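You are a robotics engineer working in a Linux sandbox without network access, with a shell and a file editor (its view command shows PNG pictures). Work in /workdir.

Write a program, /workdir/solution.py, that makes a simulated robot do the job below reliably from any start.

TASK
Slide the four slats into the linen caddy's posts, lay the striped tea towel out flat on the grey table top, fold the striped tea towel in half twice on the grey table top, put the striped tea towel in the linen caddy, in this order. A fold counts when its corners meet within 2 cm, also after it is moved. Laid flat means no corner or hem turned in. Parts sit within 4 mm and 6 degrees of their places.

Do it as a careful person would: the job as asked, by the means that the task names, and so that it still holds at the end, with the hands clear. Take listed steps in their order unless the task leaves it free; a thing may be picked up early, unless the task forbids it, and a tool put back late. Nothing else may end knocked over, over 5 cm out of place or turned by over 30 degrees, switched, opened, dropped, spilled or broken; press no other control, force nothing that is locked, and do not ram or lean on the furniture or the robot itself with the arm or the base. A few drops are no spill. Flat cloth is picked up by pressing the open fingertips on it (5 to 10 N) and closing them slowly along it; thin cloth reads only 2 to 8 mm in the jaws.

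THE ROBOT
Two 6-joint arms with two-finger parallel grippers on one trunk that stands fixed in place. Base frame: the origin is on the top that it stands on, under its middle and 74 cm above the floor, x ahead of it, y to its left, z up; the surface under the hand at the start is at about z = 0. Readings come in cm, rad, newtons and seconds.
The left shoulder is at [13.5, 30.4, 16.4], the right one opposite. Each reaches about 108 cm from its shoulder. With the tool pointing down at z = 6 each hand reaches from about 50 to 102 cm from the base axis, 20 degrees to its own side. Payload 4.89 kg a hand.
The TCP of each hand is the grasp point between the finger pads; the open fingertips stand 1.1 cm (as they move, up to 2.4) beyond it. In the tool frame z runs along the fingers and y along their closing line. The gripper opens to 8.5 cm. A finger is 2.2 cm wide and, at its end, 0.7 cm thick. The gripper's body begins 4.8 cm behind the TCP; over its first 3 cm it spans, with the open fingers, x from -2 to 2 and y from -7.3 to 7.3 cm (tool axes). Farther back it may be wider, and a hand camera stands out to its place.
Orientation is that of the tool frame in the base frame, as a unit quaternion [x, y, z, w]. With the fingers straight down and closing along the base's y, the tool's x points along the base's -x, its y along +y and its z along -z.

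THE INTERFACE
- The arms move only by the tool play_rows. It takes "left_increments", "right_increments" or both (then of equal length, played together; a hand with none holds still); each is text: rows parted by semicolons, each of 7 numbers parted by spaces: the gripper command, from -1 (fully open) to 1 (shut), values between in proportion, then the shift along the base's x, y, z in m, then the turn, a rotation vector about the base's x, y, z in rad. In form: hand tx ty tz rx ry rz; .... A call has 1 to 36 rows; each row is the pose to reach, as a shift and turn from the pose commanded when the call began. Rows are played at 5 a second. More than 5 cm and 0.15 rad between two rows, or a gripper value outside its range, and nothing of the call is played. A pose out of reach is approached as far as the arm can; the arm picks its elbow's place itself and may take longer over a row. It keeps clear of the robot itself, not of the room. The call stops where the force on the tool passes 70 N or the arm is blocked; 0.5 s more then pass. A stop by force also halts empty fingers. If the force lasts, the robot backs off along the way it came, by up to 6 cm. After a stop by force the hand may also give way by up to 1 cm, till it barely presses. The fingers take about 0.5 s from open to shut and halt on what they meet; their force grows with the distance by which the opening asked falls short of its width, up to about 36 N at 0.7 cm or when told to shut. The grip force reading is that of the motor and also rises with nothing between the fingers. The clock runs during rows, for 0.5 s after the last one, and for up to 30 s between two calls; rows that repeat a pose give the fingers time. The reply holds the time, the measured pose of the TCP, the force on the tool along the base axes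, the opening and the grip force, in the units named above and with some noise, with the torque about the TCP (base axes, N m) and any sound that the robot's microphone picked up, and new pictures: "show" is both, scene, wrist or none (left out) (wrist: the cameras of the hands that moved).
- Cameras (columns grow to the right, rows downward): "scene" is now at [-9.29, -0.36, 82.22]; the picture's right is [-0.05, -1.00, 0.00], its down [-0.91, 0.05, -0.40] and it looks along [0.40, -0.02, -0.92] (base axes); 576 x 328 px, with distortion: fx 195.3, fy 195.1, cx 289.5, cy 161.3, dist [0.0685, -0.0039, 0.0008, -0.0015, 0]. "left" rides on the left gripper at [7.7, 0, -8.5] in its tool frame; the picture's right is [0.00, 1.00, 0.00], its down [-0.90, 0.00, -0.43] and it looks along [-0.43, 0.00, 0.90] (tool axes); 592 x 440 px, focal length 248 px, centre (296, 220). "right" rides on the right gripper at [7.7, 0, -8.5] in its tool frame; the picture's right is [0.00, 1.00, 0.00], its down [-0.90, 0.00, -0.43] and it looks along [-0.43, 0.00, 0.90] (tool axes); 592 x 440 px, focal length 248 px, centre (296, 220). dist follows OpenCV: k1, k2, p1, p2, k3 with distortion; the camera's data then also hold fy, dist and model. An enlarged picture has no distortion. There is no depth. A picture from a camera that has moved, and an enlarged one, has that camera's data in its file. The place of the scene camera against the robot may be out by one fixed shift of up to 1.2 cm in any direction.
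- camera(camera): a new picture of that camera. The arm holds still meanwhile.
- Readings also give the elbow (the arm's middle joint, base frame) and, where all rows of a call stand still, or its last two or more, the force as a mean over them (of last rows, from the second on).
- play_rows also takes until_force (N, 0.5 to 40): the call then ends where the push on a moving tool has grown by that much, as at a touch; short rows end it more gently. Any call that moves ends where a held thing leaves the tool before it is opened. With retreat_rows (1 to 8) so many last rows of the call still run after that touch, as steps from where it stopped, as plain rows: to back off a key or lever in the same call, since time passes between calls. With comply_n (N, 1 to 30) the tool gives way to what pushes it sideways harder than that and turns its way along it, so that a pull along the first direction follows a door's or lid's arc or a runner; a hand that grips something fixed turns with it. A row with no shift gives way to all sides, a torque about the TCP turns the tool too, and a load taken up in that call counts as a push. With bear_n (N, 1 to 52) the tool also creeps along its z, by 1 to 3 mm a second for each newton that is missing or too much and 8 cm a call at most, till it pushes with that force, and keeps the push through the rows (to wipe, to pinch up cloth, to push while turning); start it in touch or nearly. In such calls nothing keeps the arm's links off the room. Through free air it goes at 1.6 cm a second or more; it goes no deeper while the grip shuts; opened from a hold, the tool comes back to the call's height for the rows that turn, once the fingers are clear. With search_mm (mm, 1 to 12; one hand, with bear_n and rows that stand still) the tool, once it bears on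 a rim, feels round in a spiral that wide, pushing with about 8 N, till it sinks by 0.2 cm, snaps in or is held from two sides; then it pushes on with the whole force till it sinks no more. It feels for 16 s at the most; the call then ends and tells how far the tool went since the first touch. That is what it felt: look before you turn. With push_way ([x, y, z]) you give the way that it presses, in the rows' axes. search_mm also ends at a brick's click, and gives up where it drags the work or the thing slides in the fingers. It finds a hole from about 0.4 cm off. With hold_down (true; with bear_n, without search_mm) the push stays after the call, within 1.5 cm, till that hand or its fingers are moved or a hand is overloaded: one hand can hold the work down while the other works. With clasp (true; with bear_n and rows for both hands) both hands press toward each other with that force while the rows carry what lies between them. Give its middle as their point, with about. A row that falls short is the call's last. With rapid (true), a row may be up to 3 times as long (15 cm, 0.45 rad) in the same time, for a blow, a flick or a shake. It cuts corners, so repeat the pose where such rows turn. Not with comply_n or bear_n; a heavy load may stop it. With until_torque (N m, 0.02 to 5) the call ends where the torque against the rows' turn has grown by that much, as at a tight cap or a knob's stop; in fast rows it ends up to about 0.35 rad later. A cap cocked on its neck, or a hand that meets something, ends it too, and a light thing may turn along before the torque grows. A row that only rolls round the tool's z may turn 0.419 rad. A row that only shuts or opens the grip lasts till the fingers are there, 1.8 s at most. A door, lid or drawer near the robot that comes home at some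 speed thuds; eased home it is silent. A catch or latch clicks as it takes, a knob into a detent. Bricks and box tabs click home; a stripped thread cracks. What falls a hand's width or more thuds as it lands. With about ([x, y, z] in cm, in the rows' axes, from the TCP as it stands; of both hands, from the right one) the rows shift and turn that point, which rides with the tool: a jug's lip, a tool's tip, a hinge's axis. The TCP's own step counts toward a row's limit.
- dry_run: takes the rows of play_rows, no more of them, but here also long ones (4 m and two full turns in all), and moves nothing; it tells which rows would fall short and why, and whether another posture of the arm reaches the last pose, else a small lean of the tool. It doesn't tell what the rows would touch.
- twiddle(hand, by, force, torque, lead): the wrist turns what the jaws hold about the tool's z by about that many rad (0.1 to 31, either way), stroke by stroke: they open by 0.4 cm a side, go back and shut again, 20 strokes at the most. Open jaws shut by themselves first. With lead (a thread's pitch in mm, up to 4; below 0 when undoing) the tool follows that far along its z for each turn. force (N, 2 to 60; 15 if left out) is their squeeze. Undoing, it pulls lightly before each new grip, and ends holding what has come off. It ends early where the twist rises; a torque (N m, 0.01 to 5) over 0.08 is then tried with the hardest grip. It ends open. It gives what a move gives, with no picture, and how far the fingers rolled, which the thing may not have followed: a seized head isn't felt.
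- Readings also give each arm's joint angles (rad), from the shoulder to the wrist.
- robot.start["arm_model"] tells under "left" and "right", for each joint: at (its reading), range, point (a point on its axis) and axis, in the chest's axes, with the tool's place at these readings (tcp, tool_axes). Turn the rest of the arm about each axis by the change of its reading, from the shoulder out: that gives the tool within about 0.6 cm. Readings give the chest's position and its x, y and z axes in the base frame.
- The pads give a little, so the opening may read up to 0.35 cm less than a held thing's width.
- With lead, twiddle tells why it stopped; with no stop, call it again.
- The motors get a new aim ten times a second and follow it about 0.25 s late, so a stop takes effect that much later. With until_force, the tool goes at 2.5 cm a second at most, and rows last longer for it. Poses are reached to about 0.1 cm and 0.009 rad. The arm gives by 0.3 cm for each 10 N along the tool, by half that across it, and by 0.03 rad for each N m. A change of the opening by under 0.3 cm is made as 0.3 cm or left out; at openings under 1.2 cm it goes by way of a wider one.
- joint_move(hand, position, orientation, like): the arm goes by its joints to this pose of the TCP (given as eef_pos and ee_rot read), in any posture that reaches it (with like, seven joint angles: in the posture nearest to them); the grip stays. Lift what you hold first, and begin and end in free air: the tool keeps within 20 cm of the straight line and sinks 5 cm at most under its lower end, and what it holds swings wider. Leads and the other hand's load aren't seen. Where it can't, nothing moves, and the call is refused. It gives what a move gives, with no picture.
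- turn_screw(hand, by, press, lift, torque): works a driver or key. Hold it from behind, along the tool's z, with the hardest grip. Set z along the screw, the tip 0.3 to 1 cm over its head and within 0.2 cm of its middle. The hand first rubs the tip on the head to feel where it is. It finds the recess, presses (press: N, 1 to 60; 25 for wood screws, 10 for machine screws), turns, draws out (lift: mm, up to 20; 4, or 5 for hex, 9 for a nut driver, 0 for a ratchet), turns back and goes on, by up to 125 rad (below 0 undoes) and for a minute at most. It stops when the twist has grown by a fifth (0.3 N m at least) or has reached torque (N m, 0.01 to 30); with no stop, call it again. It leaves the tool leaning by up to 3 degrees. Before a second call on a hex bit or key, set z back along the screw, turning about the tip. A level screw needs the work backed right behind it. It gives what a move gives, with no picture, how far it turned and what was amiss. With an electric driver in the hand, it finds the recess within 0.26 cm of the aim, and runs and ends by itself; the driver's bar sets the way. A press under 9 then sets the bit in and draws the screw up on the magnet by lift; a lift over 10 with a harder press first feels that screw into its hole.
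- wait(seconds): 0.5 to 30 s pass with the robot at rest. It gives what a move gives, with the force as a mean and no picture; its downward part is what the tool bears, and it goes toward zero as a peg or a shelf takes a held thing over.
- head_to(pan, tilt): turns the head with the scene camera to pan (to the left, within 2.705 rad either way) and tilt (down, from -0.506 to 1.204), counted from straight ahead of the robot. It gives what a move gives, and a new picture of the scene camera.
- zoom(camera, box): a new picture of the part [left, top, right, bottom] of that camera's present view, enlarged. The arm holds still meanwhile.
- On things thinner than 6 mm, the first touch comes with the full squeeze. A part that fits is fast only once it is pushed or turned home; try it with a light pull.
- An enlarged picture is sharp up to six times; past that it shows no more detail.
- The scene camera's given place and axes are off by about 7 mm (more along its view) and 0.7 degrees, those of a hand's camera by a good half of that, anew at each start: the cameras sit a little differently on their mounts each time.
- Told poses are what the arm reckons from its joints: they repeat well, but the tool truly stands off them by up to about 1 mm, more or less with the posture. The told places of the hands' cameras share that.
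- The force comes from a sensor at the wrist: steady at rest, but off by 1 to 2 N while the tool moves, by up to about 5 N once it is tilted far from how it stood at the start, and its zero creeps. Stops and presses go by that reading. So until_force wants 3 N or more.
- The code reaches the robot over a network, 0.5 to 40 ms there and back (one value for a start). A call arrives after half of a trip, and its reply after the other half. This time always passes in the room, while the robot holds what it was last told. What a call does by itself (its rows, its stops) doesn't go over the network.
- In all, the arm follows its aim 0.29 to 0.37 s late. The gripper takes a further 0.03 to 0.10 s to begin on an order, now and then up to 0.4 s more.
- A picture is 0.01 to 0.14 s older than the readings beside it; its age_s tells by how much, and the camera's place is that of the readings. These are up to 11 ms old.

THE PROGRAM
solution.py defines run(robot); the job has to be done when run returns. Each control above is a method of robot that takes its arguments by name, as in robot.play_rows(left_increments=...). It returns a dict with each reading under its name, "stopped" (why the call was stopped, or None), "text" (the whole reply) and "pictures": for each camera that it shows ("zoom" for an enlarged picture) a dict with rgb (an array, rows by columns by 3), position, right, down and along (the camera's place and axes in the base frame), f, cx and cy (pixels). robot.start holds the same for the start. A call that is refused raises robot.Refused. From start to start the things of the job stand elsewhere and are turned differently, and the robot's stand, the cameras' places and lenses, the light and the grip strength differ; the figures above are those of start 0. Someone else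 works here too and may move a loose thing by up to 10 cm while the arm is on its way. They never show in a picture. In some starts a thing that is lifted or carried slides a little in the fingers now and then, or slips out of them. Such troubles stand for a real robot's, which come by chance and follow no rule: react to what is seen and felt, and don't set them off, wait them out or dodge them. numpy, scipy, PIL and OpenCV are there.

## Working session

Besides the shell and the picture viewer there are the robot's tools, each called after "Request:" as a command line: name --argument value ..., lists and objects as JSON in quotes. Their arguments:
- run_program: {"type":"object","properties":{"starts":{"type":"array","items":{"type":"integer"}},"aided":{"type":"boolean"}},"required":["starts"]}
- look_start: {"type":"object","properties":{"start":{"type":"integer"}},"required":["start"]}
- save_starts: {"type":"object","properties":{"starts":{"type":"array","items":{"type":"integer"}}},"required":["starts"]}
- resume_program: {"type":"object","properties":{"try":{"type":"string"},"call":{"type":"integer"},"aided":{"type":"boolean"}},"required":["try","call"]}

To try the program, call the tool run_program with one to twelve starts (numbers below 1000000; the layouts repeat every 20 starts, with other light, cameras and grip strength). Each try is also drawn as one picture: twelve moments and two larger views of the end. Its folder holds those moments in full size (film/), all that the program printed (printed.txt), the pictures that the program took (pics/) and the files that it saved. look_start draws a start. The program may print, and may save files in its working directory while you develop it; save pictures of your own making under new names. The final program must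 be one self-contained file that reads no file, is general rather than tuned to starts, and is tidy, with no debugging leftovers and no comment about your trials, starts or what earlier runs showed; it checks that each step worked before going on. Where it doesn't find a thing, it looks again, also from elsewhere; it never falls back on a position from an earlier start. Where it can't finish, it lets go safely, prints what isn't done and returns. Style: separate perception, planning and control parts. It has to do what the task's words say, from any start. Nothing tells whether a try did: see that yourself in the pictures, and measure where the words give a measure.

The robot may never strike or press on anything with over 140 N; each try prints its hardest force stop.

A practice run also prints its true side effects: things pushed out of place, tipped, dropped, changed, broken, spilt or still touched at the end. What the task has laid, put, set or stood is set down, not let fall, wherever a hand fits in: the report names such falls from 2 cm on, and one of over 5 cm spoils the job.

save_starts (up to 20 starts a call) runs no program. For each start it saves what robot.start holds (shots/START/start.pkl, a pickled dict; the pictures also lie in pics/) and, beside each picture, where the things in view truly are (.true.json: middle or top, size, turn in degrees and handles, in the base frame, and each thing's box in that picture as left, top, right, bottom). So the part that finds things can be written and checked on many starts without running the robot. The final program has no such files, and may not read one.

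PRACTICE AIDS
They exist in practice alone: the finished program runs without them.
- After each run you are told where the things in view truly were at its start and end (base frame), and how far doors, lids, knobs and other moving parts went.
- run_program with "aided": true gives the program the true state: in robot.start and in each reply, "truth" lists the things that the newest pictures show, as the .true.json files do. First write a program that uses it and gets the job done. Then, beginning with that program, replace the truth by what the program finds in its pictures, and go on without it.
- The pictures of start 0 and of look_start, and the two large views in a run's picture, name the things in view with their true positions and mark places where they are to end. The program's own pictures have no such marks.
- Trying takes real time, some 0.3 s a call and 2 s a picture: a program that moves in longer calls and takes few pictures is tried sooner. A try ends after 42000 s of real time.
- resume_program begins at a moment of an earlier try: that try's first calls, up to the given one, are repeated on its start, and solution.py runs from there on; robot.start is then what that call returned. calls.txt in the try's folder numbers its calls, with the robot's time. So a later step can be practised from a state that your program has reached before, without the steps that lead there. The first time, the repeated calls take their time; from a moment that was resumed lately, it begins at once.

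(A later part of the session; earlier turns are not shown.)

```bash
cd /workdir; wc -l src/*; cat src/74_towel.py
```

```text
   55 src/00_head.py
  107 src/10_geometry.py
   63 src/20_view.py
  306 src/30_rigid.py
  217 src/40_cloth.py
   92 src/50_poses.py
   81 src/52_slat_plans.py
  212 src/54_towel_plans.py
  131 src/60_control.py
  145 src/70_survey.py
  185 src/72_slats.py
  305 src/74_towel.py
 1899 total


# ======================================================================================
# The job: the towel
# ======================================================================================

TUNE = dict(aside=4.7, bank=0.0, slack=0.0, stow_aside=4.2, over=1.5)


def peek(tag=''):
    pass


class ClothHands:
    """The ways in which the hands take hold of cloth, move it and let it go."""

    def __init__(self, arms):
        self.arms = arms

    def holds(self, hand):
        return self.arms.widths[hand] == 0.0 and 0.06 < self.arms.opening(hand) < 2.0

    def check(self, hands):
        if not all(map(self.holds, hands)):
            raise Setback("the towel is not in the fingers")

    def touch(self, hand):
        free = self.arms.force(hand)[2]
        for _ in range(3):
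            self.arms.push(hand, -3.0 * UP, 4.0)
            if self.arms.force(hand)[2] > free + 0.9:
                return

    def pinch(self, poses):
        """Press the open fingertips on the cloth and close them along it."""
        arms, width = self.arms, PINCH_OPENING
        arms.travel({hand: pose.shifted(1.5 * UP) for hand, pose in poses.items()}, width=width)
        for hand in poses:
            self.touch(hand)
        widths = np.r_[np.arange(width, 2.6, -0.45), 2.1, 1.4, 0.0]
        rises = [tip_reach(each) - tip_reach(width) - 0.2 + 0.02 * (k % 2) for k, each in enumerate(widths)]
        arms.follow({hand: [arms.aims[hand].shifted(rise * UP) for rise in rises] for hand in poses},
                    {hand: widths for hand in poses})
        arms.shift(poses, 2.0 * UP)
        self.check(poses)

    def carry(self, *stances, step=2.5):
        self.arms.lead(*stances, step=step)
        self.check(stances[0].poses())

    def pull(self):
        """The force with which the towel draws the two hands together."""
        return (self.arms.force(RIGHT)[1] - self.arms.force(LEFT)[1]) / 2

    def tighten(self, step):
        """Draw the hands apart until the cloth between them is taut; returns their span."""
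        self.arms.rest()
        slack, rail = self.pull(), Rail.of(self.arms.aims)
        while rail.span < 51.0 and self.pull() < slack + 1.3:
            rail = replace(rail, span=rail.span + step)
            self.carry(rail)
        return rail.span

    def shake(self, hands):
        swings = 4.8 * np.sin(np.arange(1, 13) * np.pi / 2)
        self.arms.follow({hand: [self.arms.aims[hand].shifted([swing, 0.0, 0.0]) for swing in swings] for hand in hands})
        self.arms.rest(1.5)
        self.check(hands)

    def stroke_off(self, width, length, height):
        """Open both hands, and stroke the cloth that was in them flat toward the robot."""
        self.arms.grip(HANDS, width)
        low = replace(Rail.of(self.arms.aims), z=height + tip_reach(width) - FINGERTIP)
        self.arms.lead(low, replace(low, x=low.x - length), replace(low, x=low.x - length, z=4.0), step=1.5)

    def draw_in(self, rail, length):
        """Press both hands' fingertips on the cloth and draw it toward the robot."""
        self.arms.travel(replace(rail, z=1.8).poses(), height=7.0, width=1.5)
        for hand in HANDS:
            self.touch(hand)
        self.arms.shift(HANDS, -0.12 * UP)
        self.arms.shift(HANDS, [-length, 0.0, 0.0], step=1.5)
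        self.arms.shift(HANDS, 4.0 * UP)

    def slide(self, start, goal):
        """Draw the cloth over the table under the right hand's open fingertips."""
        arms = self.arms
        arms.travel({RIGHT: start.shifted(1.5 * UP)}, width=SLIDING_OPENING)
        self.touch(RIGHT)
        goal = goal.shifted((arms.aims[RIGHT].place[2] - goal.place[2]) * UP)
        stopped = arms.follow(straight_paths(arms.aims, {RIGHT: goal}, 2.0), bear_n=4.0)
        arms.aims[RIGHT] = arms.pose(RIGHT)
        if stopped:
            raise Setback(stopped)

    def scoop(self, x, edge):
        """Take what stands out over the table's right edge by its faces, lifting it from below."""
        arms, holds = self.arms, scoop_holds(x, edge)
        arms.travel(Hold(x, edge - 8.0, 11.0, 0.75).poses(), width=SCOOP_OPENINGS[0])
        try:
            arms.lead(replace(holds[0], y=edge - 4.0), holds[0], step=3.5)
            peek('scoop')
            arms.follow({RIGHT: [hold.poses()[RIGHT] for hold in holds]}, {RIGHT: SCOOP_OPENINGS})
            arms.grip([RIGHT], 0.0)
            self.check([RIGHT])
        except Setback:
            arms.grip([RIGHT], SCOOP_OPENINGS[0])
            arms.lead(replace(holds[-1], y=edge - 6.0), Hold(x, edge - 8.0, 11.0, 0.75))
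            raise
        peek('gripped')
        return holds[-1]

    def smooth(self, corner, inward, yaw, height):
        """Stroke the right hand's closed fingertips out toward a corner, and press it down."""
        start, end = (tip_pose(corner + inside * inward, height, yaw) for inside in (5.0, 1.0))
        self.arms.travel({RIGHT: start}, width=0.5)
        self.arms.move({RIGHT: end}, step=1.5)
        self.touch(RIGHT)
        self.arms.move({RIGHT: raised(self.arms.aims[RIGHT], CLEAR_HEIGHT)})


class TowelFolder:
    """Spreads the towel, folds it twice and lays it in the caddy."""

    def __init__(self, arms, cameras, watch):
        self.arms, self.cameras, self.watch = arms, cameras, watch
        self.hands = ClothHands(arms)
        self.room = None

    def overview(self, hand, y):
        """A picture of the free part of the table; the other hand stays put if it holds the towel."""
        idle = {other: OUT_OF_THE_WAY[other] for other in HANDS if not self.hands.holds(other)}
        self.arms.travel(idle | {hand: viewpoint([43.0, y, 0.0], 0.0, 0.15, 54.0)}, width=FULL_OPENING)
        self.arms.rest()
        return self.cameras.look(hand, block((47.0, self.watch.caddy.pose.place[1] - 46.0), (28.0, 42.0), 0.0))

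    def look(self, hand=RIGHT):
        view = self.overview(hand, self.watch.caddy.pose.place[1] - (41.0 if hand == RIGHT else 21.0))
        self.room = self.room or find_room(view, self.watch.caddy)
        towel = self.room and Towel.on_table(view, self.room)
        if towel is None:
            raise Setback("the towel is not to be seen")
        return towel

    def look_into_caddy(self):
        return Towel.in_caddy(self.watch.measure(), self.watch.caddy)

    def spread(self):
        for _ in range(10):
            towel = self.look()
            if towel.lies_flat():
                return towel
            try:
                ends = hem_ends(towel, self.room)
                if ends:
                    self.take(ends)
                self.lay_out(ends or self.take_up(towel))
            except Setback as setback:
                print(f"Spreading the towel again: {setback}")
                self.let_go()
        raise Setback("the towel doesn't lie flat")

    def take(self, corners):
        self.hands.pinch({hand: corner_pinch(hand, corner) for hand, corner in corners.items()})

    def take_up(self, towel):
        """Draw the towel out from corner to corner, until the hands hold the ends of a hem; returns the last hold."""
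        choice = first_hold(towel, self.room)
        if choice is None:
            raise Setback("the towel is out of reach")
        first, second = choice[0], OTHER[choice[0]]
        self.arms.travel(OUT_OF_THE_WAY)
        self.take(dict([choice]))
        self.trail(first)
        corner = self.take_another(second)
        if leads_to(corner, self.arms.aims[first].place):
            return {second: corner}
        self.lay(inward_rails(self.room, self.stretch()))
        self.arms.grip([first], PINCH_OPENING)
        return {first: self.take_another(first)}

    def take_another(self, hand):
        corner = second_hold(self.look(hand), self.room, hand, self.arms.aims[OTHER[hand]].place)
        if corner is None:
            raise Setback("no second corner is within reach")
        self.take({hand: corner})
        return corner

    def trail(self, hand):
        """Let the towel hang from one hand and draw it out along the table."""
        arms, room = self.arms, self.room
        start, end = np.array([44.0, room.left - 6.0]), np.array([44.0, max(room.right + 4.0, room.left - 60.0)])
        while not within_reach(hand, at_height(end, CLEAR_HEIGHT)):
            end[1] += 1.0
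        while reach_to_spare(hand, at_height(start, 58.0)) < 0.0 and start[0] > 25.0:
            start[0] -= 1.0
        arms.travel({OTHER[hand]: OUT_OF_THE_WAY[OTHER[hand]]})
        arms.move({hand: raised(arms.aims[hand], 22.0)}, {hand: tip_pose(start, 55.0, np.pi / 2)})
        self.hands.shake([hand])
        arms.move({hand: tip_pose(end, 0.6, np.pi / 2)}, step=3.5)

    def stretch(self):
        """Lift the towel, draw it taut between the hands and shake it out; returns their span."""
        arms, hands = self.arms, self.hands
        aloft = near_rail(self.room, Rail.of(arms.aims).span - 1.0, 48.0, 36.0)
        arms.move({hand: raised(arms.aims[hand], 18.0) for hand in HANDS}, aloft.poses(), step=3.5)
        span = hands.tighten(0.8)
        hands.carry(replace(aloft, span=span - 0.8))
        hands.shake(HANDS)
        return span - 0.4

    def lay(self, rails):
        self.hands.carry(rails[0], step=3.0)
        self.arms.rest()
        self.hands.carry(*rails[1:])

    def lay_out(self, corners):
        """Lay the towel out so that the flap beyond the fingers leads, and draw it smooth."""
        span = self.stretch()
        outward = sum(SIDE[hand] * corner.handedness * corner.score for hand, corner in corners.items()) < 0.0
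        rails = (outward_rails if outward else inward_rails)(self.room, span)
        self.lay(rails)
        peek('lay')
        self.arms.grip(HANDS, PINCH_OPENING)
        peek('open')
        if outward:
            self.hands.draw_in(replace(rails[-1], x=rails[-1].x - 18.0, span=span - 4.0, lean=0.0), 10.0)
        else:
            self.hands.draw_in(replace(rails[-1], x=rails[-1].x - 2.0), 6.0)

    def fold_lengthwise(self, towel):
        """Lift the towel by its middle line and draw it over the far edge onto the table."""
        arms, hands, room = self.arms, self.hands, self.room
        crease = crease_rail(towel)
        hands.pinch(crease.poses())
        hands.carry(replace(crease, z=18.0, span=crease.span - 0.4))
        peek('hang')
        taut = hands.tighten(0.4)
        for slack in (0.0, 0.5, 1.5, -0.3, TUNE['slack']):
            hands.carry(replace(crease, z=18.0, span=taut - slack))
            peek('hang%d' % (10 * slack + 10))
        beyond = hanging_rail(room, taut - TUNE['slack'], 18.0)
        hands.carry(beyond)
        arms.rest()
        hands.carry(replace(beyond, x=beyond.x - 2.0, z=6.0), replace(beyond, x=room.far - 10.0, z=2.0),
                    replace(beyond, x=room.far - 25.0, z=0.6, lean=0.0), step=2.0)
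        hands.stroke_off(3.0, 5.0, 0.85)
        return self.look()

    def fold_across(self, strip):
        """Slide the strip's right end over the table's edge, take it there and turn it over onto the left end."""
        arms, hands, edge = self.arms, self.hands, self.room.right
        overhang = 2.0 + np.clip(strip.size()[FAR] - TOWEL_LONG, 0.4, 1.4)
        hands.slide(*edge_slide(strip, FAR_RIGHT, 5.3, (self.room.far - 11.0, edge - overhang)))
        corners = self.look().oblong()
        hold = hands.scoop(corners[FAR_RIGHT][0] - TUNE['aside'], edge)
        depth = hold.y - (edge - overhang)
        laid = Hold(corners[FAR_LEFT][0] - TUNE['aside'] + 0.3, corners[FAR_LEFT][1] - depth - 0.5, 1.6, -1.05)
        hands.carry(*turnover_holds(hold, laid), step=2.2)
        peek('laid')
        arms.lead(replace(laid, z=laid.z + 0.6), width=1.4)
        arms.lead(replace(laid, y=laid.y + depth + 2.0, z=laid.z + 0.6), step=1.0)
        arms.lead(replace(laid, y=laid.y + depth + 3.0, z=10.0, tilt=-0.5), step=4.0)
        peek('free')
        hands.smooth(corners[FAR_LEFT], unit([-1.0, -1.0]), -np.pi / 4, 1.2)
        return self.look()

    def stow(self, pack):
        """Turn the folded towel round, take its open end and draw it over the caddy's far wall onto the floor."""
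        arms, hands, edge = self.arms, self.hands, self.room.right
        corner = (self.room.far - 26.0, edge - 3.3)
        hands.slide(*edge_slide(pack, FAR_LEFT, 7.0, corner))
        self.watch.measure()
        arms.travel(OUT_OF_THE_WAY)
        hold = hands.scoop(corner[0] + TUNE['stow_aside'], edge)
        hands.carry(Hold(hold.x, edge + 5.0, 10.0, 0.6), Hold(hold.x, edge + 14.0, 29.0))
        peek('hanging')
        caddy, across = self.watch.caddy, TOWEL_SHORT / 4 - TUNE['stow_aside']
        hands.carry(caddy_hold(caddy, 16.0, -across / 2, 29.0, 0.4), step=3.0)
        hands.carry(caddy_hold(caddy, 15.0, -across / 2, 16.0, 0.4), caddy_hold(caddy, 3.0, across / 2 + TUNE['over'], 8.0, 0.5), step=2.0)
        peek('wall')
        hands.carry(caddy_hold(caddy, -4.0, across + TUNE['over'], 5.2, 0.5), caddy_hold(caddy, -8.0, across, 3.4, 0.4), step=1.8)
        peek('in')
        arms.grip([RIGHT], 1.8)
        arms.lead(caddy_hold(caddy, -10.0, across, 6.0, 0.4), caddy_hold(caddy, -10.0, across, 11.0), step=1.5)
        peek('free')
        spot = caddy_hold(caddy, -10.0, TOWEL_SHORT / 4, 0.0)
        hands.smooth(np.array([spot.x, spot.y]), direction(spot.yaw + np.pi / 4), spot.yaw, CADDY_FLOOR + 1.2)
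        return self.look_into_caddy()

    def take_out(self, towel):
        """Lift the towel out of the caddy and draw it out along the table."""
        self.arms.travel(OUT_OF_THE_WAY)
        self.hands.pinch({RIGHT: floor_pinch(towel, self.watch.caddy)})
        self.trail(RIGHT)
        self.let_go()

    def let_go(self):
        """After a setback: lay down what is still held, and open both hands."""
        arms, holds = self.arms, self.hands.holds
        for hand in sorted(HANDS, key=holds):
            if holds(hand) and not holds(OTHER[hand]) and arms.aims[hand].place[2] > FINGERTIP + 3.0:
                self.trail(hand)
            arms.grip([hand], PINCH_OPENING)
            arms.travel({hand: OUT_OF_THE_WAY[hand]})
```

```bash
cd /workdir; cat src/54_towel_plans.py
```

```text
# ======================================================================================
# Planning: the towel
# ======================================================================================

PINCH_OPENING = 4.6
PINCH_DEPTH = 5.6
PINCH_ASIDE = 2.2
PINCH_RADIUS = 31.0
HANDS_APART = 17.0
CADDY_BERTH = 4.0
SLIDING_OPENING = 7.5
SCOOP_TILT = 1.3
SCOOP_OPENINGS = (6.0, 4.8, 3.6, 2.4)


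def tips_at(point, turn):
    """The pose, turned so from fingers down, that has the closed fingertips at this point."""
    return Pose(np.array(point, float), turn * FINGERS_DOWN).nudged([0.0, 0.0, -FINGERTIP, 0.0, 0.0, 0.0])


def tip_pose(place, height, yaw):
    """Fingers down, with their tips so high over this place."""
    return tips_at(at_height(place, height), spin(yaw))


@dataclass(frozen=True)
class Rail:
    """A stance of both hands: side by side round a point at their tips' height, with their cameras outside.

    The lean tells how far the fingers point ahead instead of down.
    """
    x: float
    y: float
    z: float
    span: float
    turn: float = 0.0
    lean: float = 0.0

    @staticmethod
    def of(poses):
        left, right = (poses[hand].outward(FINGERTIP * UP) for hand in HANDS)
        lean = np.arcsin(poses[LEFT].turn.apply(UP)[0])
        return Rail(*(left + right) / 2, distance(left, right), wrap(heading(left - right) - np.pi / 2), lean)

    def poses(self):
        half = at_height(self.span / 2 * left_of(direction(self.turn)))
        return {hand: tips_at((self.x, self.y, self.z) + SIDE[hand] * half,
                              Rotation.from_euler("YZ", [-self.lean, self.turn - SIDE[hand] * np.pi / 2]))
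                for hand in HANDS}


@dataclass(frozen=True)
class Hold:
    """A stance of the right hand: the place of its tips, and how far the fingers point left instead of down."""
    x: float
    y: float
    z: float
    tilt: float = 0.0
    yaw: float = 0.0
    bank: float = 0.0

    @staticmethod
    def of(poses):
        yaw, bank, tilt = (poses[RIGHT].turn * FINGERS_DOWN.inv()).as_euler("ZYX")
        return Hold(*poses[RIGHT].outward(FINGERTIP * UP), tilt, yaw, bank)

    def poses(self):
        return {RIGHT: tips_at((self.x, self.y, self.z), Rotation.from_euler("ZYX", [self.yaw, self.bank, self.tilt]))}


def stance_paths(stances, step):
    """Paths from stance to stance, going at most so many cm in a row."""
    def between(first, last, parts):
        return [type(first)(*(1 - part) * np.array(astuple(first)) + part * np.array(astuple(last))).poses()
                for part in parts]

    stages = []
    for first, last in zip(stances, stances[1:]):
        rough = between(first, last, np.linspace(0.0, 1.0, 7))
        stride = max(max(distance(a[hand].place, b[hand].place), 32 * (a[hand].turn * b[hand].turn.inv()).magnitude())
                     for a, b in zip(rough, rough[1:]) for hand in a)
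        stages += between(first, last, eased(6 * stride / step))
    return {hand: [stage[hand] for stage in stages] for hand in stages[0]}


def corner_pinch(hand, corner):
    """A pinch well inside a corner, since the jaws leave a crease that would turn the corner up."""
    if corner.is_true:
        across = corner.handedness * left_of(corner.hem)
        place, yaw = corner.place + PINCH_ASIDE * corner.hem + PINCH_DEPTH * across, heading(corner.hem)
    else:
        place, yaw = corner.place + 4.5 * corner.inward, heading(corner.inward)
    twist = wrist_angle(hand, place, yaw)
    return tip_pose(place, 0.0, yaw + np.clip(twist, 0.1 - WRIST_RANGE, WRIST_RANGE - 0.1) - twist)


def can_pinch(hand, corner, room):
    pose = corner_pinch(hand, corner)
    fingers = pose.outward(finger_skin(PINCH_OPENING))
    return (distance(pose.place[:2], ARM_BASE[hand]) > PINCH_RADIUS - 1.0 and within_reach(hand, pose.place + 8.0 * UP)
            and pose.place[0] < room.far - 0.5 and pose.place[1] > room.right + 0.5
            and min(wall.gap(fingers) for wall in [room.caddy, *slots(room.caddy)]) > 0.2)


def leads_to(corner, place):
    """Whether this is a true corner whose hem may well end at that place."""
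    way = place[:2] - corner.place
    return corner.is_true and corner.hem @ unit(way) > 0.8 and -11.0 < np.linalg.norm(way) - TOWEL_LONG < 1.5


def hem_ends(towel, room):
    """The two ends of a hem that lies open, one for each hand; clear corners and the farther hem are best."""
    pairs = [{LEFT: left, RIGHT: right} for left, right in itertools.permutations(towel.corners, 2)
             if left.place[1] > right.place[1] and (leads_to(left, right.place) or leads_to(right, left.place))
             and towel.hem_shows(left.place, right.place)
             and can_pinch(LEFT, left, room) and can_pinch(RIGHT, right, room)]
    return max(pairs, default=None,
               key=lambda pair: (pair[LEFT].is_true and pair[RIGHT].is_true, pair[LEFT].place[0]))


def first_hold(towel, room):
    """The hand and the corner by which a crumpled towel is taken up."""
    choices = [(hand, corner) for hand in HANDS for corner in towel.corners if can_pinch(hand, corner, room)]
    return max(choices, key=lambda choice: (choice[0] == RIGHT, choice[1].score + choice[1].freedom), default=None)


def second_hold(towel, room, hand, held):
    """The corner for the free hand: the other end of the held hem, or else the farthest one."""
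    choices = [corner for corner in towel.corners
               if SIDE[hand] * (corner.place[1] - held[1]) > HANDS_APART and can_pinch(hand, corner, room)]
    return max(choices, default=None,
               key=lambda corner: (leads_to(corner, held), distance(corner.place, held[:2]) + 8.0 * corner.is_true))


def hanging_rail(room, span, height):
    """Where the towel hangs free beyond the table's far edge; the hands lean out as far as that needs."""
    rail = Rail(room.far + 3.0, room.left - CADDY_BERTH - max(span + 2 * PINCH_ASIDE, TOWEL_LONG) / 2, height, span)
    while rail.lean < 0.55:
        wrist = rail.poses()[LEFT].outward(-TOOL_LENGTH * UP)
        if reach_to_spare(LEFT, wrist - TOOL_LENGTH * UP) > 0.5:
            break
        rail = replace(rail, lean=rail.lean + 0.05)
    return rail


def near_rail(room, span, x, height):
    """A stance on the robot's side of the table, so far to the right that the right arm isn't cramped."""
    rail = replace(hanging_rail(room, span, height), x=x, lean=0.0)
    while (distance(rail.poses()[RIGHT].place[:2], ARM_BASE[RIGHT]) < PINCH_RADIUS
           and rail.y - span / 2 > room.right + 4.0 and rail.y + span / 2 > -20.0):
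        rail = replace(rail, y=rail.y - 0.5)
    return rail


def inward_rails(room, span):
    """The way on which a hanging towel is drawn over the far edge onto the table, its flap laid toward the robot."""
    beyond, end = hanging_rail(room, span, 31.0), near_rail(room, span, room.far - 26.0, 4.8)
    return [beyond, replace(beyond, x=beyond.x - 2.0, z=16.0), end, replace(end, z=3.0), replace(end, x=end.x + 3.0, z=0.8)]


def outward_rails(room, span):
    """The way on which a hanging towel is laid out away from the robot, until its flap hangs over the far edge."""
    start, end = near_rail(room, span, max(room.far - 34.0, 31.0), 27.0), hanging_rail(room, span, 4.8)
    return [start, replace(end, x=room.far - 4.0), replace(end, x=room.far), replace(end, x=room.far - 0.5, z=1.0)]


def crease_rail(towel):
    """The pinches on the line that halves the flat towel lengthwise."""
    corners = towel.oblong()
    left, right = towel.halfway(*corners[[NEAR_LEFT, FAR_LEFT]]), towel.halfway(*corners[[NEAR_RIGHT, FAR_RIGHT]])
    turn = heading(left - right) - np.pi / 2
    return Rail(*(left + right) / 2, 0.0, distance(left, right) - 2 * PINCH_ASIDE, turn)


def edge_slide(towel, corner, inside, goal):
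    """The poses between which two fingertips, so far inside one end, slide the towel until that end points
    to the right and has this corner at the goal."""
    corners = towel.oblong()
    ends = [corners[[NEAR_RIGHT, FAR_RIGHT]].mean(axis=0), corners[[NEAR_LEFT, FAR_LEFT]].mean(axis=0)]
    along = unit(ends[1] - ends[0])
    side = 1.0 if corner == FAR_RIGHT else -1.0
    start = tip_pose(ends[int(side < 0)] + side * inside * along, 0.0, heading(along))
    turned = tip_pose(start.place, 0.0, side * np.pi / 2)
    return start, turned.shifted(at_height(goal) - turned.outward(start.inward(at_height(corners[corner]))))


def scoop_holds(x, edge):
    """The stances in which the closing lower fingertip rises close beside the table's right edge."""
    return [Hold(x, edge - 0.35 + 0.7 * part, 0.3 - 0.55 * part, SCOOP_TILT)
            for part in np.linspace(1.0, 0.0, len(SCOOP_OPENINGS))]


def turnover_holds(hold, laid):
    """The arch over which the strip's end is turned; its last sideways move keeps the free corner trailing."""
    arch = [(0.2, 10.0, 0.6, 0.0), (0.5, 18.5, 0.0, 0.0), (0.7, 15.0, -0.9, 0.5), (0.85, 11.0, -1.25, 1.0), (0.96, 6.0, -1.15, 0.0)]
    return [Hold(hold.x + part * (laid.x - hold.x), hold.y + part * (laid.y - hold.y), height, tilt, 0.0, TUNE['bank'] * bank)
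            for part, height, tilt, bank in arch] + [laid]


def caddy_hold(caddy, along, across, height, tilt=0.0):
    """A stance over the caddy in which the fingers lean toward its far wall."""
    yaw = wrap(caddy.pose.yaw, np.pi)
    return Hold(*caddy.pose.place + spin(yaw).apply([along, across, height]), tilt, yaw - np.pi / 2)


def floor_pinch(towel, caddy):
    """A pinch on a towel in the caddy, as far from its outline as the walls allow."""
    place = TOWEL_MAP.places(ndimage.maximum_position(ndimage.distance_transform_edt(towel.cells)))
    place = caddy.pose.outward(np.clip(caddy.pose.inward(at_height(place)), -7.5, 7.5))
    return tip_pose(place, CADDY_FLOOR + 1.0, wrap(caddy.pose.yaw, np.pi) + np.pi / 2)
```

```bash
cd /workdir; cat src/00_head.py src/10_geometry.py src/20_view.py src/40_cloth.py
```

```text
"""Build the linen caddy, then spread, fold and stow the tea towel.

Lengths are in cm and angles in rad, in the robot's base frame, unless a name says otherwise.
The file has five parts: geometry, perception, planning, control and the job itself.
"""
import itertools
from collections import Counter
from contextlib import suppress
from dataclasses import astuple, dataclass, replace

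import cv2
import numpy as np
from scipy import ndimage
from scipy.optimize import least_squares
from scipy.spatial.transform import Rotation

LEFT, RIGHT = "left", "right"
HANDS = (LEFT, RIGHT)
OTHER = {LEFT: RIGHT, RIGHT: LEFT}
UP = np.array([0.0, 0.0, 1.0])

# The arms.
SIDE = {LEFT: 1.0, RIGHT: -1.0}
ARM_BASE = {LEFT: np.array([6.0, 42.0]), RIGHT: np.array([6.0, -42.0])}
ARM_LENGTH = 80.0
WRIST_OFFSET = 13.5
WRIST_RANGE = 2.9
LEAST_REACH = 28.0

# The gripper and its camera, in the tool frame.
FINGERS_DOWN = Rotation.from_quat([0.0, 1.0, 0.0, 0.0])
FULL_OPENING = 8.5
TOOL_LENGTH = 21.0
FINGERTIP = 2.45
FINGER_HALF_WIDTH = 1.1
CAMERA_PLACE = np.array([7.7, 0.0, -8.5])
CAMERA_AXES = np.array([[0.0, 1.0, 0.0], [-0.9028, 0.0, -0.43], [-0.43, 0.0, 0.9028]])
CLEAR_SIGHT = np.array([-0.15, 0.0, 0.9887])

# The caddy (x along its long side) and its slats.
CADDY_HALF = np.array([14.75, 11.75])
CADDY_FLOOR = 0.8
POST_TOP = 6.4
POST_PLACE = np.array([13.97, 10.97])
POST_HALF = 0.78
SLOT_HALF = 0.37
SLOT_DEPTH = 1.0
LONG_SLAT, SHORT_SLAT = 25.9, 19.9
SLAT_HEIGHT = 5.0
SLAT_THICKNESS = 0.6
SLAT_TOP = CADDY_FLOOR + SLAT_HEIGHT
EDGE_RADIUS = 0.03

# The towel; its stripes run along the long hems.
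TOWEL_LONG, TOWEL_SHORT = 46.0, 30.8


# ======================================================================================
# Geometry
# ======================================================================================

def unit(vector):
    vector = np.asarray(vector, float)
    return vector / np.maximum(np.linalg.norm(vector, axis=-1, keepdims=True), 1e-9)


def distance(a, b):
    return float(np.linalg.norm(np.subtract(a, b)))


def heading(vector):
    return float(np.arctan2(vector[1], vector[0]))


def direction(angle):
    return np.array([np.cos(angle), np.sin(angle)])


def left_of(vector):
    return np.array([-vector[1], vector[0]])


def at_height(xy, z=0.0):
    return np.array([xy[0], xy[1], z], float)


def wrap(angle, period=2 * np.pi):
    return (angle + period / 2) % period - period / 2


def spin(angle):
    return Rotation.from_rotvec(angle * UP)


def main_axis(points):
    return np.linalg.eigh(np.cov(points.T))[1][:, -1]


def block(middle, half, top):
    """The eight corners of an upright block that stands on the table."""
    signs = itertools.product((-1, 1), (-1, 1), (0, 1))
    return np.array([[middle[0] + a * half[0], middle[1] + b * half[1], c * top] for a, b, c in signs])


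@dataclass(frozen=True)
class Pose:
    place: np.ndarray
    turn: Rotation

    @property
    def yaw(self):
        return heading(self.turn.apply([1.0, 0.0, 0.0]))

    def outward(self, points):
        """From this frame to the base frame."""
        return self.turn.apply(points) + self.place

    def inward(self, points):
        """From the base frame to this frame."""
        return self.turn.inv().apply(np.asarray(points) - self.place)

    def shifted(self, shift):
        return Pose(self.place + shift, self.turn)

    def nudged(self, change):
        """Moved by a shift and a rotation vector, both in its own axes."""
        return Pose(self.outward(change[:3]), self.turn * Rotation.from_rotvec(change[3:]))

    def near(self, other, length, angle):
        return distance(self.place, other.place) < length and (self.turn * other.turn.inv()).magnitude() < angle

    def inverse(self):
        return Pose(self.inward(np.zeros(3)), self.turn.inv())

    def __mul__(self, other):
        return Pose(self.outward(other.place), self.turn * other.turn)


@dataclass(frozen=True)
class Grid:
    """A map of the table from above: rows run along x and columns along y."""
    low: tuple
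    high: tuple
    cell: float

    @property
    def shape(self):
        return tuple(int(round((b - a) / self.cell)) for a, b in zip(self.low, self.high))

    def places(self, cells):
        return np.add(self.low, np.asarray(cells, float) * self.cell)

    def cells(self, places):
        return (np.asarray(places, float)[..., :2] - self.low) / self.cell

    def points(self, z):
        flat = self.places(np.moveaxis(np.indices(self.shape), 0, -1))
        return np.dstack([flat, np.full(self.shape, z)])

    def sample(self, image, places):
        cells = np.moveaxis(self.cells(places), -1, 0)
        return ndimage.map_coordinates(image.astype(np.float32), cells, order=1)


# ======================================================================================
# Perception: pictures
# ======================================================================================

@dataclass(frozen=True)
class View:
    """A picture without distortion; the camera's x is its right, y its down, z its view."""
    rgb: np.ndarray
    camera: Pose
    focal: float
    centre: np.ndarray

    @staticmethod
    def of(picture):
        axes = np.array([picture["right"], picture["down"], picture["along"]], float)
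        camera = Pose(np.array(picture["position"], float), Rotation.from_matrix(axes.T))
        centre = np.array([picture["cx"], picture["cy"]], float) - 0.5
        return View(np.asarray(picture["rgb"]), camera, float(picture["f"]), centre)

    @property
    def size(self):
        return np.array(self.rgb.shape[1::-1])

    def remounted(self, correction):
        return replace(self, camera=self.camera.nudged(correction))

    def pixels(self, points):
        points = np.asarray(points, float)
        local = self.camera.inward(points.reshape(-1, 3)).reshape(points.shape)
        return self.centre + self.focal * local[..., :2] / np.maximum(local[..., 2:], 0.1)

    def shows(self, pixels, margin=0):
        return np.all((pixels >= margin) & (pixels <= self.size - 1 - margin), axis=-1)

    def colours(self, pixels):
        return cv2.remap(self.rgb.astype(np.float32), pixels.astype(np.float32), None,
                         cv2.INTER_LINEAR, borderMode=cv2.BORDER_REPLICATE)

    def from_above(self, grid, z):
        """The picture laid on a level plane, and the cells that it covers."""
        pixels = self.pixels(grid.points(z))
        return self.colours(pixels), self.shows(pixels)


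LIGHTNESS, WARMTH, GREENNESS = range(3)


def tones(rgb):
    """Lightness, warmth (red over blue) and greenness, on a logarithmic scale."""
    red, green, blue = np.moveaxis(np.log(rgb + 12.0), -1, 0)
    return np.stack([(red + green + blue) / 3, red - blue, green - (0.7 * red + 0.3 * blue)], -1)


def tones_against_table(rgb, seen=None):
    """Tones of a picture, counted from those of the table, which is its commonest greyish colour."""
    tone = tones(cv2.GaussianBlur(rgb.astype(np.float32), (0, 0), 0.7))
    samples = tone.reshape(-1, 3) if seen is None else tone[seen]
    counts, bins = np.histogram(samples[:, WARMTH], np.arange(-0.4, 0.25, 0.02))
    warmth = bins[np.argmax(ndimage.uniform_filter1d(counts, 3))] + 0.01
    table = samples[np.abs(samples[:, WARMTH] - warmth) < 0.06]
    return tone - np.median(table if len(table) else samples, axis=0)


# ======================================================================================
# Perception: the table and the towel
# ======================================================================================

TOWEL_MAP = Grid((16.0, -84.0), (82.0, 45.0), 0.15)
OUTLINE_STEP = 0.25
CLOTH_TOP = 0.25
NEAR_LEFT, FAR_LEFT, FAR_RIGHT, NEAR_RIGHT = range(4)
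LEFT_SIDE, FAR, RIGHT_SIDE, NEAR = range(4)


@dataclass(frozen=True)
class Room:
    """The free part of the table: its far edge, its right edge and the caddy on its left."""
    far: float
    right: float
    caddy: Body

    @property
    def left(self):
        return float(self.caddy.corners()[:, 1].min())


def find_room(view, caddy):
    """The table's grey ends ahead of the camera and to its right; the floor beyond is warmer."""
    rgb, seen = view.from_above(TOWEL_MAP, 0.0)
    tone = tones_against_table(rgb, seen)
    grey = seen & (tone[..., WARMTH] < 0.11) & (tone[..., LIGHTNESS] > -1.0)
    row, column = TOWEL_MAP.cells(view.camera.place).astype(int)
    band = int(18.0 / TOWEL_MAP.cell)
    rows = np.flatnonzero(ndimage.median_filter(grey[:, column - band:column + band].mean(axis=1), 15) > 0.5)
    columns = np.flatnonzero(ndimage.median_filter(grey[row - band:row + band].mean(axis=0), 15) > 0.5)
    return Room(*TOWEL_MAP.places([rows[-1] + 0.5, columns[0] - 0.5]), caddy) if len(rows) and len(columns) else None


def disc(radius):
    size = 2 * int(round(radius / TOWEL_MAP.cell)) + 1
    return cv2.getStructuringElement(cv2.MORPH_ELLIPSE, (size, size))


def grown(mask, radius):
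    change = cv2.dilate if radius > 0 else cv2.erode
    return change(mask.astype(np.uint8), disc(abs(radius))).astype(bool)


def parts_touching(mask, seeds):
    labels = ndimage.label(mask)[0]
    return mask & np.isin(labels, labels[seeds])


def hidden_by(points, view, z):
    """The cells at this height that lie behind the hull of these points."""
    eye = view.camera.place
    shadow = eye + (points - eye) * (eye[2] - z) / (eye[2] - points[:, 2:])
    cells = cv2.convexHull(np.round(TOWEL_MAP.cells(shadow)[:, ::-1]).astype(np.int32))
    return cv2.fillConvexPoly(np.zeros(TOWEL_MAP.shape, np.uint8), cells, 1).astype(bool)


def towel_cells(rgb, clear):
    """The cells of the towel and of its stripes. Shadows and sheen are soft, the towel's edge is sharp."""
    tone = tones_against_table(rgb, clear)
    stripes = clear & (tone[..., WARMTH] > 0.45) & (tone[..., LIGHTNESS] > -0.9)
    if stripes.sum() * TOWEL_MAP.cell ** 2 < 1.0:
        return None
    red = np.log(cv2.GaussianBlur(rgb[..., 0], (0, 0), 0.8) + 12.0)
    white = np.percentile(red[grown(stripes, 1.0) & clear], 80)
    grey = np.median(np.r_[red[clear & (red < white - 0.25)], white - 0.25])
    slope = np.hypot(*np.gradient(red)) / TOWEL_MAP.cell
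    plain = grown(clear & (slope < 0.2) & (red < (grey + white) / 2), -0.45) & ~grown(stripes, 2.0)
    warm = clear & (tone[..., WARMTH] > 0.13) & grown(stripes, 3.2) & ~grown(stripes, 0.45) | stripes
    markers = np.zeros(TOWEL_MAP.shape, np.int32)
    markers[parts_touching(plain, grown(~clear, 1.0))] = 1
    markers[warm | (clear & (red > white - 0.15 * (white - grey)))] = 2
    levels = np.where(clear, np.clip(120 * (red - white) + 230, 30, 255), 0).astype(np.uint8)
    basin = clear & (cv2.watershed(np.dstack([levels] * 3), markers) != 1)
    nearest = ndimage.distance_transform_edt(grown(basin | ~clear, 0.45), return_distances=False, return_indices=True)
    cells = grown(grown(basin & (red > red[tuple(nearest)] + 0.15) | warm, 0.3), -0.3)
    return ndimage.binary_fill_holes(cells), stripes


@dataclass(frozen=True)
class Corner:
    """A point of the outline, with the ways from it along the hem and along the short edge.

    The score tells how well the stripes and the angle there suit a true corner of the towel, the
    freedom how much bare table lies beside its two edges.
    """
    place: np.ndarray
    hem: np.ndarray
    edge: np.ndarray
    score: float
    freedom: float

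    @property
    def is_true(self):
        return self.score > 0.7

    @property
    def inward(self):
        return unit(self.hem + self.edge)

    @property
    def handedness(self):
        """1 if the towel lies to the left of the hem, else -1."""
        return float(np.sign(left_of(self.hem) @ self.edge))


class Towel:
    """The towel as it lies: its cells on the map, its outline and the corners of that."""

    def __init__(self, cells, stripes):
        self.cells, self.stripes = cells, stripes
        self.area = cells.sum() * TOWEL_MAP.cell ** 2
        contour = max(cv2.findContours(cells.astype(np.uint8), cv2.RETR_EXTERNAL, cv2.CHAIN_APPROX_NONE)[0], key=len)
        points = ndimage.gaussian_filter1d(TOWEL_MAP.places(contour[:, 0, ::-1]), 1.0, axis=0, mode="wrap")
        run = np.r_[0.0, np.cumsum(np.linalg.norm(np.diff(points, axis=0), axis=1))]
        self.outline = np.column_stack([np.interp(np.arange(0, run[-1], OUTLINE_STEP), run, part) for part in points.T])
        self.middle = self.outline.mean(axis=0)
        self.corners = [self.corner_at(index) for index in self.bends()]

    @staticmethod
    def among(cells, stripes):
        """The patch of these cells that has most of the stripes, if it is large enough."""
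        labels, count = ndimage.label(cells)
        patch = cells & (labels == np.argmax(ndimage.sum_labels(cells & grown(stripes, 4.0), labels, range(count + 1))))
        return Towel(patch, stripes) if patch.sum() * TOWEL_MAP.cell ** 2 > 20.0 else None

    @staticmethod
    def on_table(view, room):
        """The towel on the free part of the table, if it is there."""
        rgb, seen = view.from_above(TOWEL_MAP, CLOTH_TOP)
        x, y, _ = np.moveaxis(TOWEL_MAP.points(0.0), -1, 0)
        free = (x < room.far) & (y > room.right) & ~hidden_by(room.caddy.corners(), view, CLOTH_TOP)
        found = towel_cells(rgb, ndimage.binary_erosion(seen & free & (y < room.caddy.pose.place[1]), disc(0.45)))
        return found and Towel.among(*found)

    @staticmethod
    def in_caddy(view, caddy):
        """What shows of the towel against the caddy's wooden floor, if anything does."""
        rgb, seen = view.from_above(TOWEL_MAP, CADDY_FLOOR + CLOTH_TOP)
        warmth = tones_against_table(rgb, seen)[..., WARMTH]
        inside = caddy.pose.outward(block((0.0, 0.0), POST_PLACE - 0.7, 0.0) + CADDY_FLOOR * UP)
        white = grown(hidden_by(inside, view, CADDY_FLOOR + CLOTH_TOP) & (warmth < 0.3), -0.3)
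        cells = ndimage.binary_fill_holes(grown(grown(white, 3.0), -2.7))
        return Towel.among(cells, cells & (warmth > 0.45))

    def bends(self):
        """Where the outline turns sharply outward."""
        span = int(2.0 / OUTLINE_STEP)
        before = unit(self.outline - np.roll(self.outline, span, axis=0))
        after = unit(np.roll(self.outline, -span, axis=0) - self.outline)
        turn = np.arctan2(before[:, 0] * after[:, 1] - before[:, 1] * after[:, 0], (before * after).sum(axis=1))
        turn *= np.sign(turn.sum())
        return np.flatnonzero((turn > 0.55) & (turn == ndimage.maximum_filter1d(turn, 2 * span + 1, mode="wrap")))

    def corner_at(self, index):
        place = self.outline[index]
        steps = np.arange(int(0.5 / OUTLINE_STEP), int(3.5 / OUTLINE_STEP))
        arms = [self.outline.take(index + side * steps, axis=0, mode="wrap") for side in (-1, 1)]
        ways = [unit(arm[len(arm) // 2:].mean(axis=0) - arm[:len(arm) // 2].mean(axis=0)) for arm in arms]
        crookedness = sum(np.std(arm @ left_of(way)) for arm, way in zip(arms, ways))
        shape = np.clip(1.1 - (ways[0] @ ways[1]) ** 2 - crookedness, 0.0, 1.1)
        beside = [place + run * way - other for way, other in (ways, ways[::-1]) for run in np.arange(0.0, 8.0, 0.25)]
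        freedom = 1.0 - TOWEL_MAP.sample(self.cells, beside).mean()
        return max((Corner(place, hem, edge, shape * self.stripe_match(place, hem, edge), freedom)
                    for hem, edge in (ways, ways[::-1])), key=lambda corner: corner.score)

    def stripe_match(self, place, hem, edge):
        """The share of lines across the hem on which a white band is followed by the wide stripe."""
        depths = np.arange(0.4, 4.6, 0.15)
        lines = place + np.arange(0.7, 4.0, 0.5)[:, None, None] * hem + depths[:, None] * edge
        orange = TOWEL_MAP.sample(self.stripes, lines) > 0.5
        first = depths[orange.argmax(axis=1)]
        return float(np.mean((1.3 < first) & (first < 3.2) & (orange.sum(axis=1) >= 5)))

    def hem_shows(self, start, end):
        """Whether a stripe lies open beside most of this line."""
        across = np.arange(-4.5, 4.5, 0.3)[:, None] * left_of(unit(end - start))
        lines = np.linspace(start, end, 24)[3:-3, None] + across
        return (TOWEL_MAP.sample(self.stripes, lines) > 0.5).any(axis=1).mean() > 0.8

    def halfway(self, start, end):
        """The point halfway along the outline between two of its corners."""
        first, last = (np.argmin(np.linalg.norm(self.outline - corner, axis=1)) for corner in (start, end))
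        return self.outline[int(round(first + wrap(last - first, len(self.outline)) / 2)) % len(self.outline)]

    def oblong(self):
        """The outline's outermost points: near left, far left, far right and near right."""
        angle = wrap(np.radians(cv2.minAreaRect(self.outline.astype(np.float32))[2]), np.pi / 2)
        diagonals = [direction(angle + 3 * np.pi / 4 - k * np.pi / 2) for k in range(4)]
        return np.array([self.outline[np.argmax(self.outline @ way)] + 0.15 * way for way in diagonals])

    def size(self):
        """The lengths of the oblong's left, far, right and near side."""
        corners = self.oblong()
        return np.linalg.norm(np.roll(corners, -1, axis=0) - corners, axis=1)

    def skew(self):
        """By what angle the short sides are turned from square with the long ones."""
        corners = self.oblong()
        middles = (corners + np.roll(corners, -1, axis=0)) / 2
        headings = [heading(main_axis(self.outline[np.linalg.norm(self.outline - middle, axis=1) < length / 2 - 3.0]))
                    for middle, length in zip(middles, self.size())]
        return float(np.mean(wrap(np.subtract(headings[::2], headings[1::2]), np.pi / 2)))

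    def unevenness(self):
        """How far the outline strays from the oblong's sides."""
        corners = self.oblong().astype(np.float32)
        return max(abs(cv2.pointPolygonTest(corners, tuple(point), True)) for point in self.outline)

    def lies_flat(self):
        true_corners = [corner.place for corner in self.corners if corner.is_true]
        return (all(any(distance(place, corner) < 1.0 for place in true_corners) for corner in self.oblong())
                and np.abs(self.size() - [TOWEL_SHORT, TOWEL_LONG] * 2).max() < 1.3
                and self.area > 0.96 * TOWEL_LONG * TOWEL_SHORT and self.unevenness() < 1.9)
```

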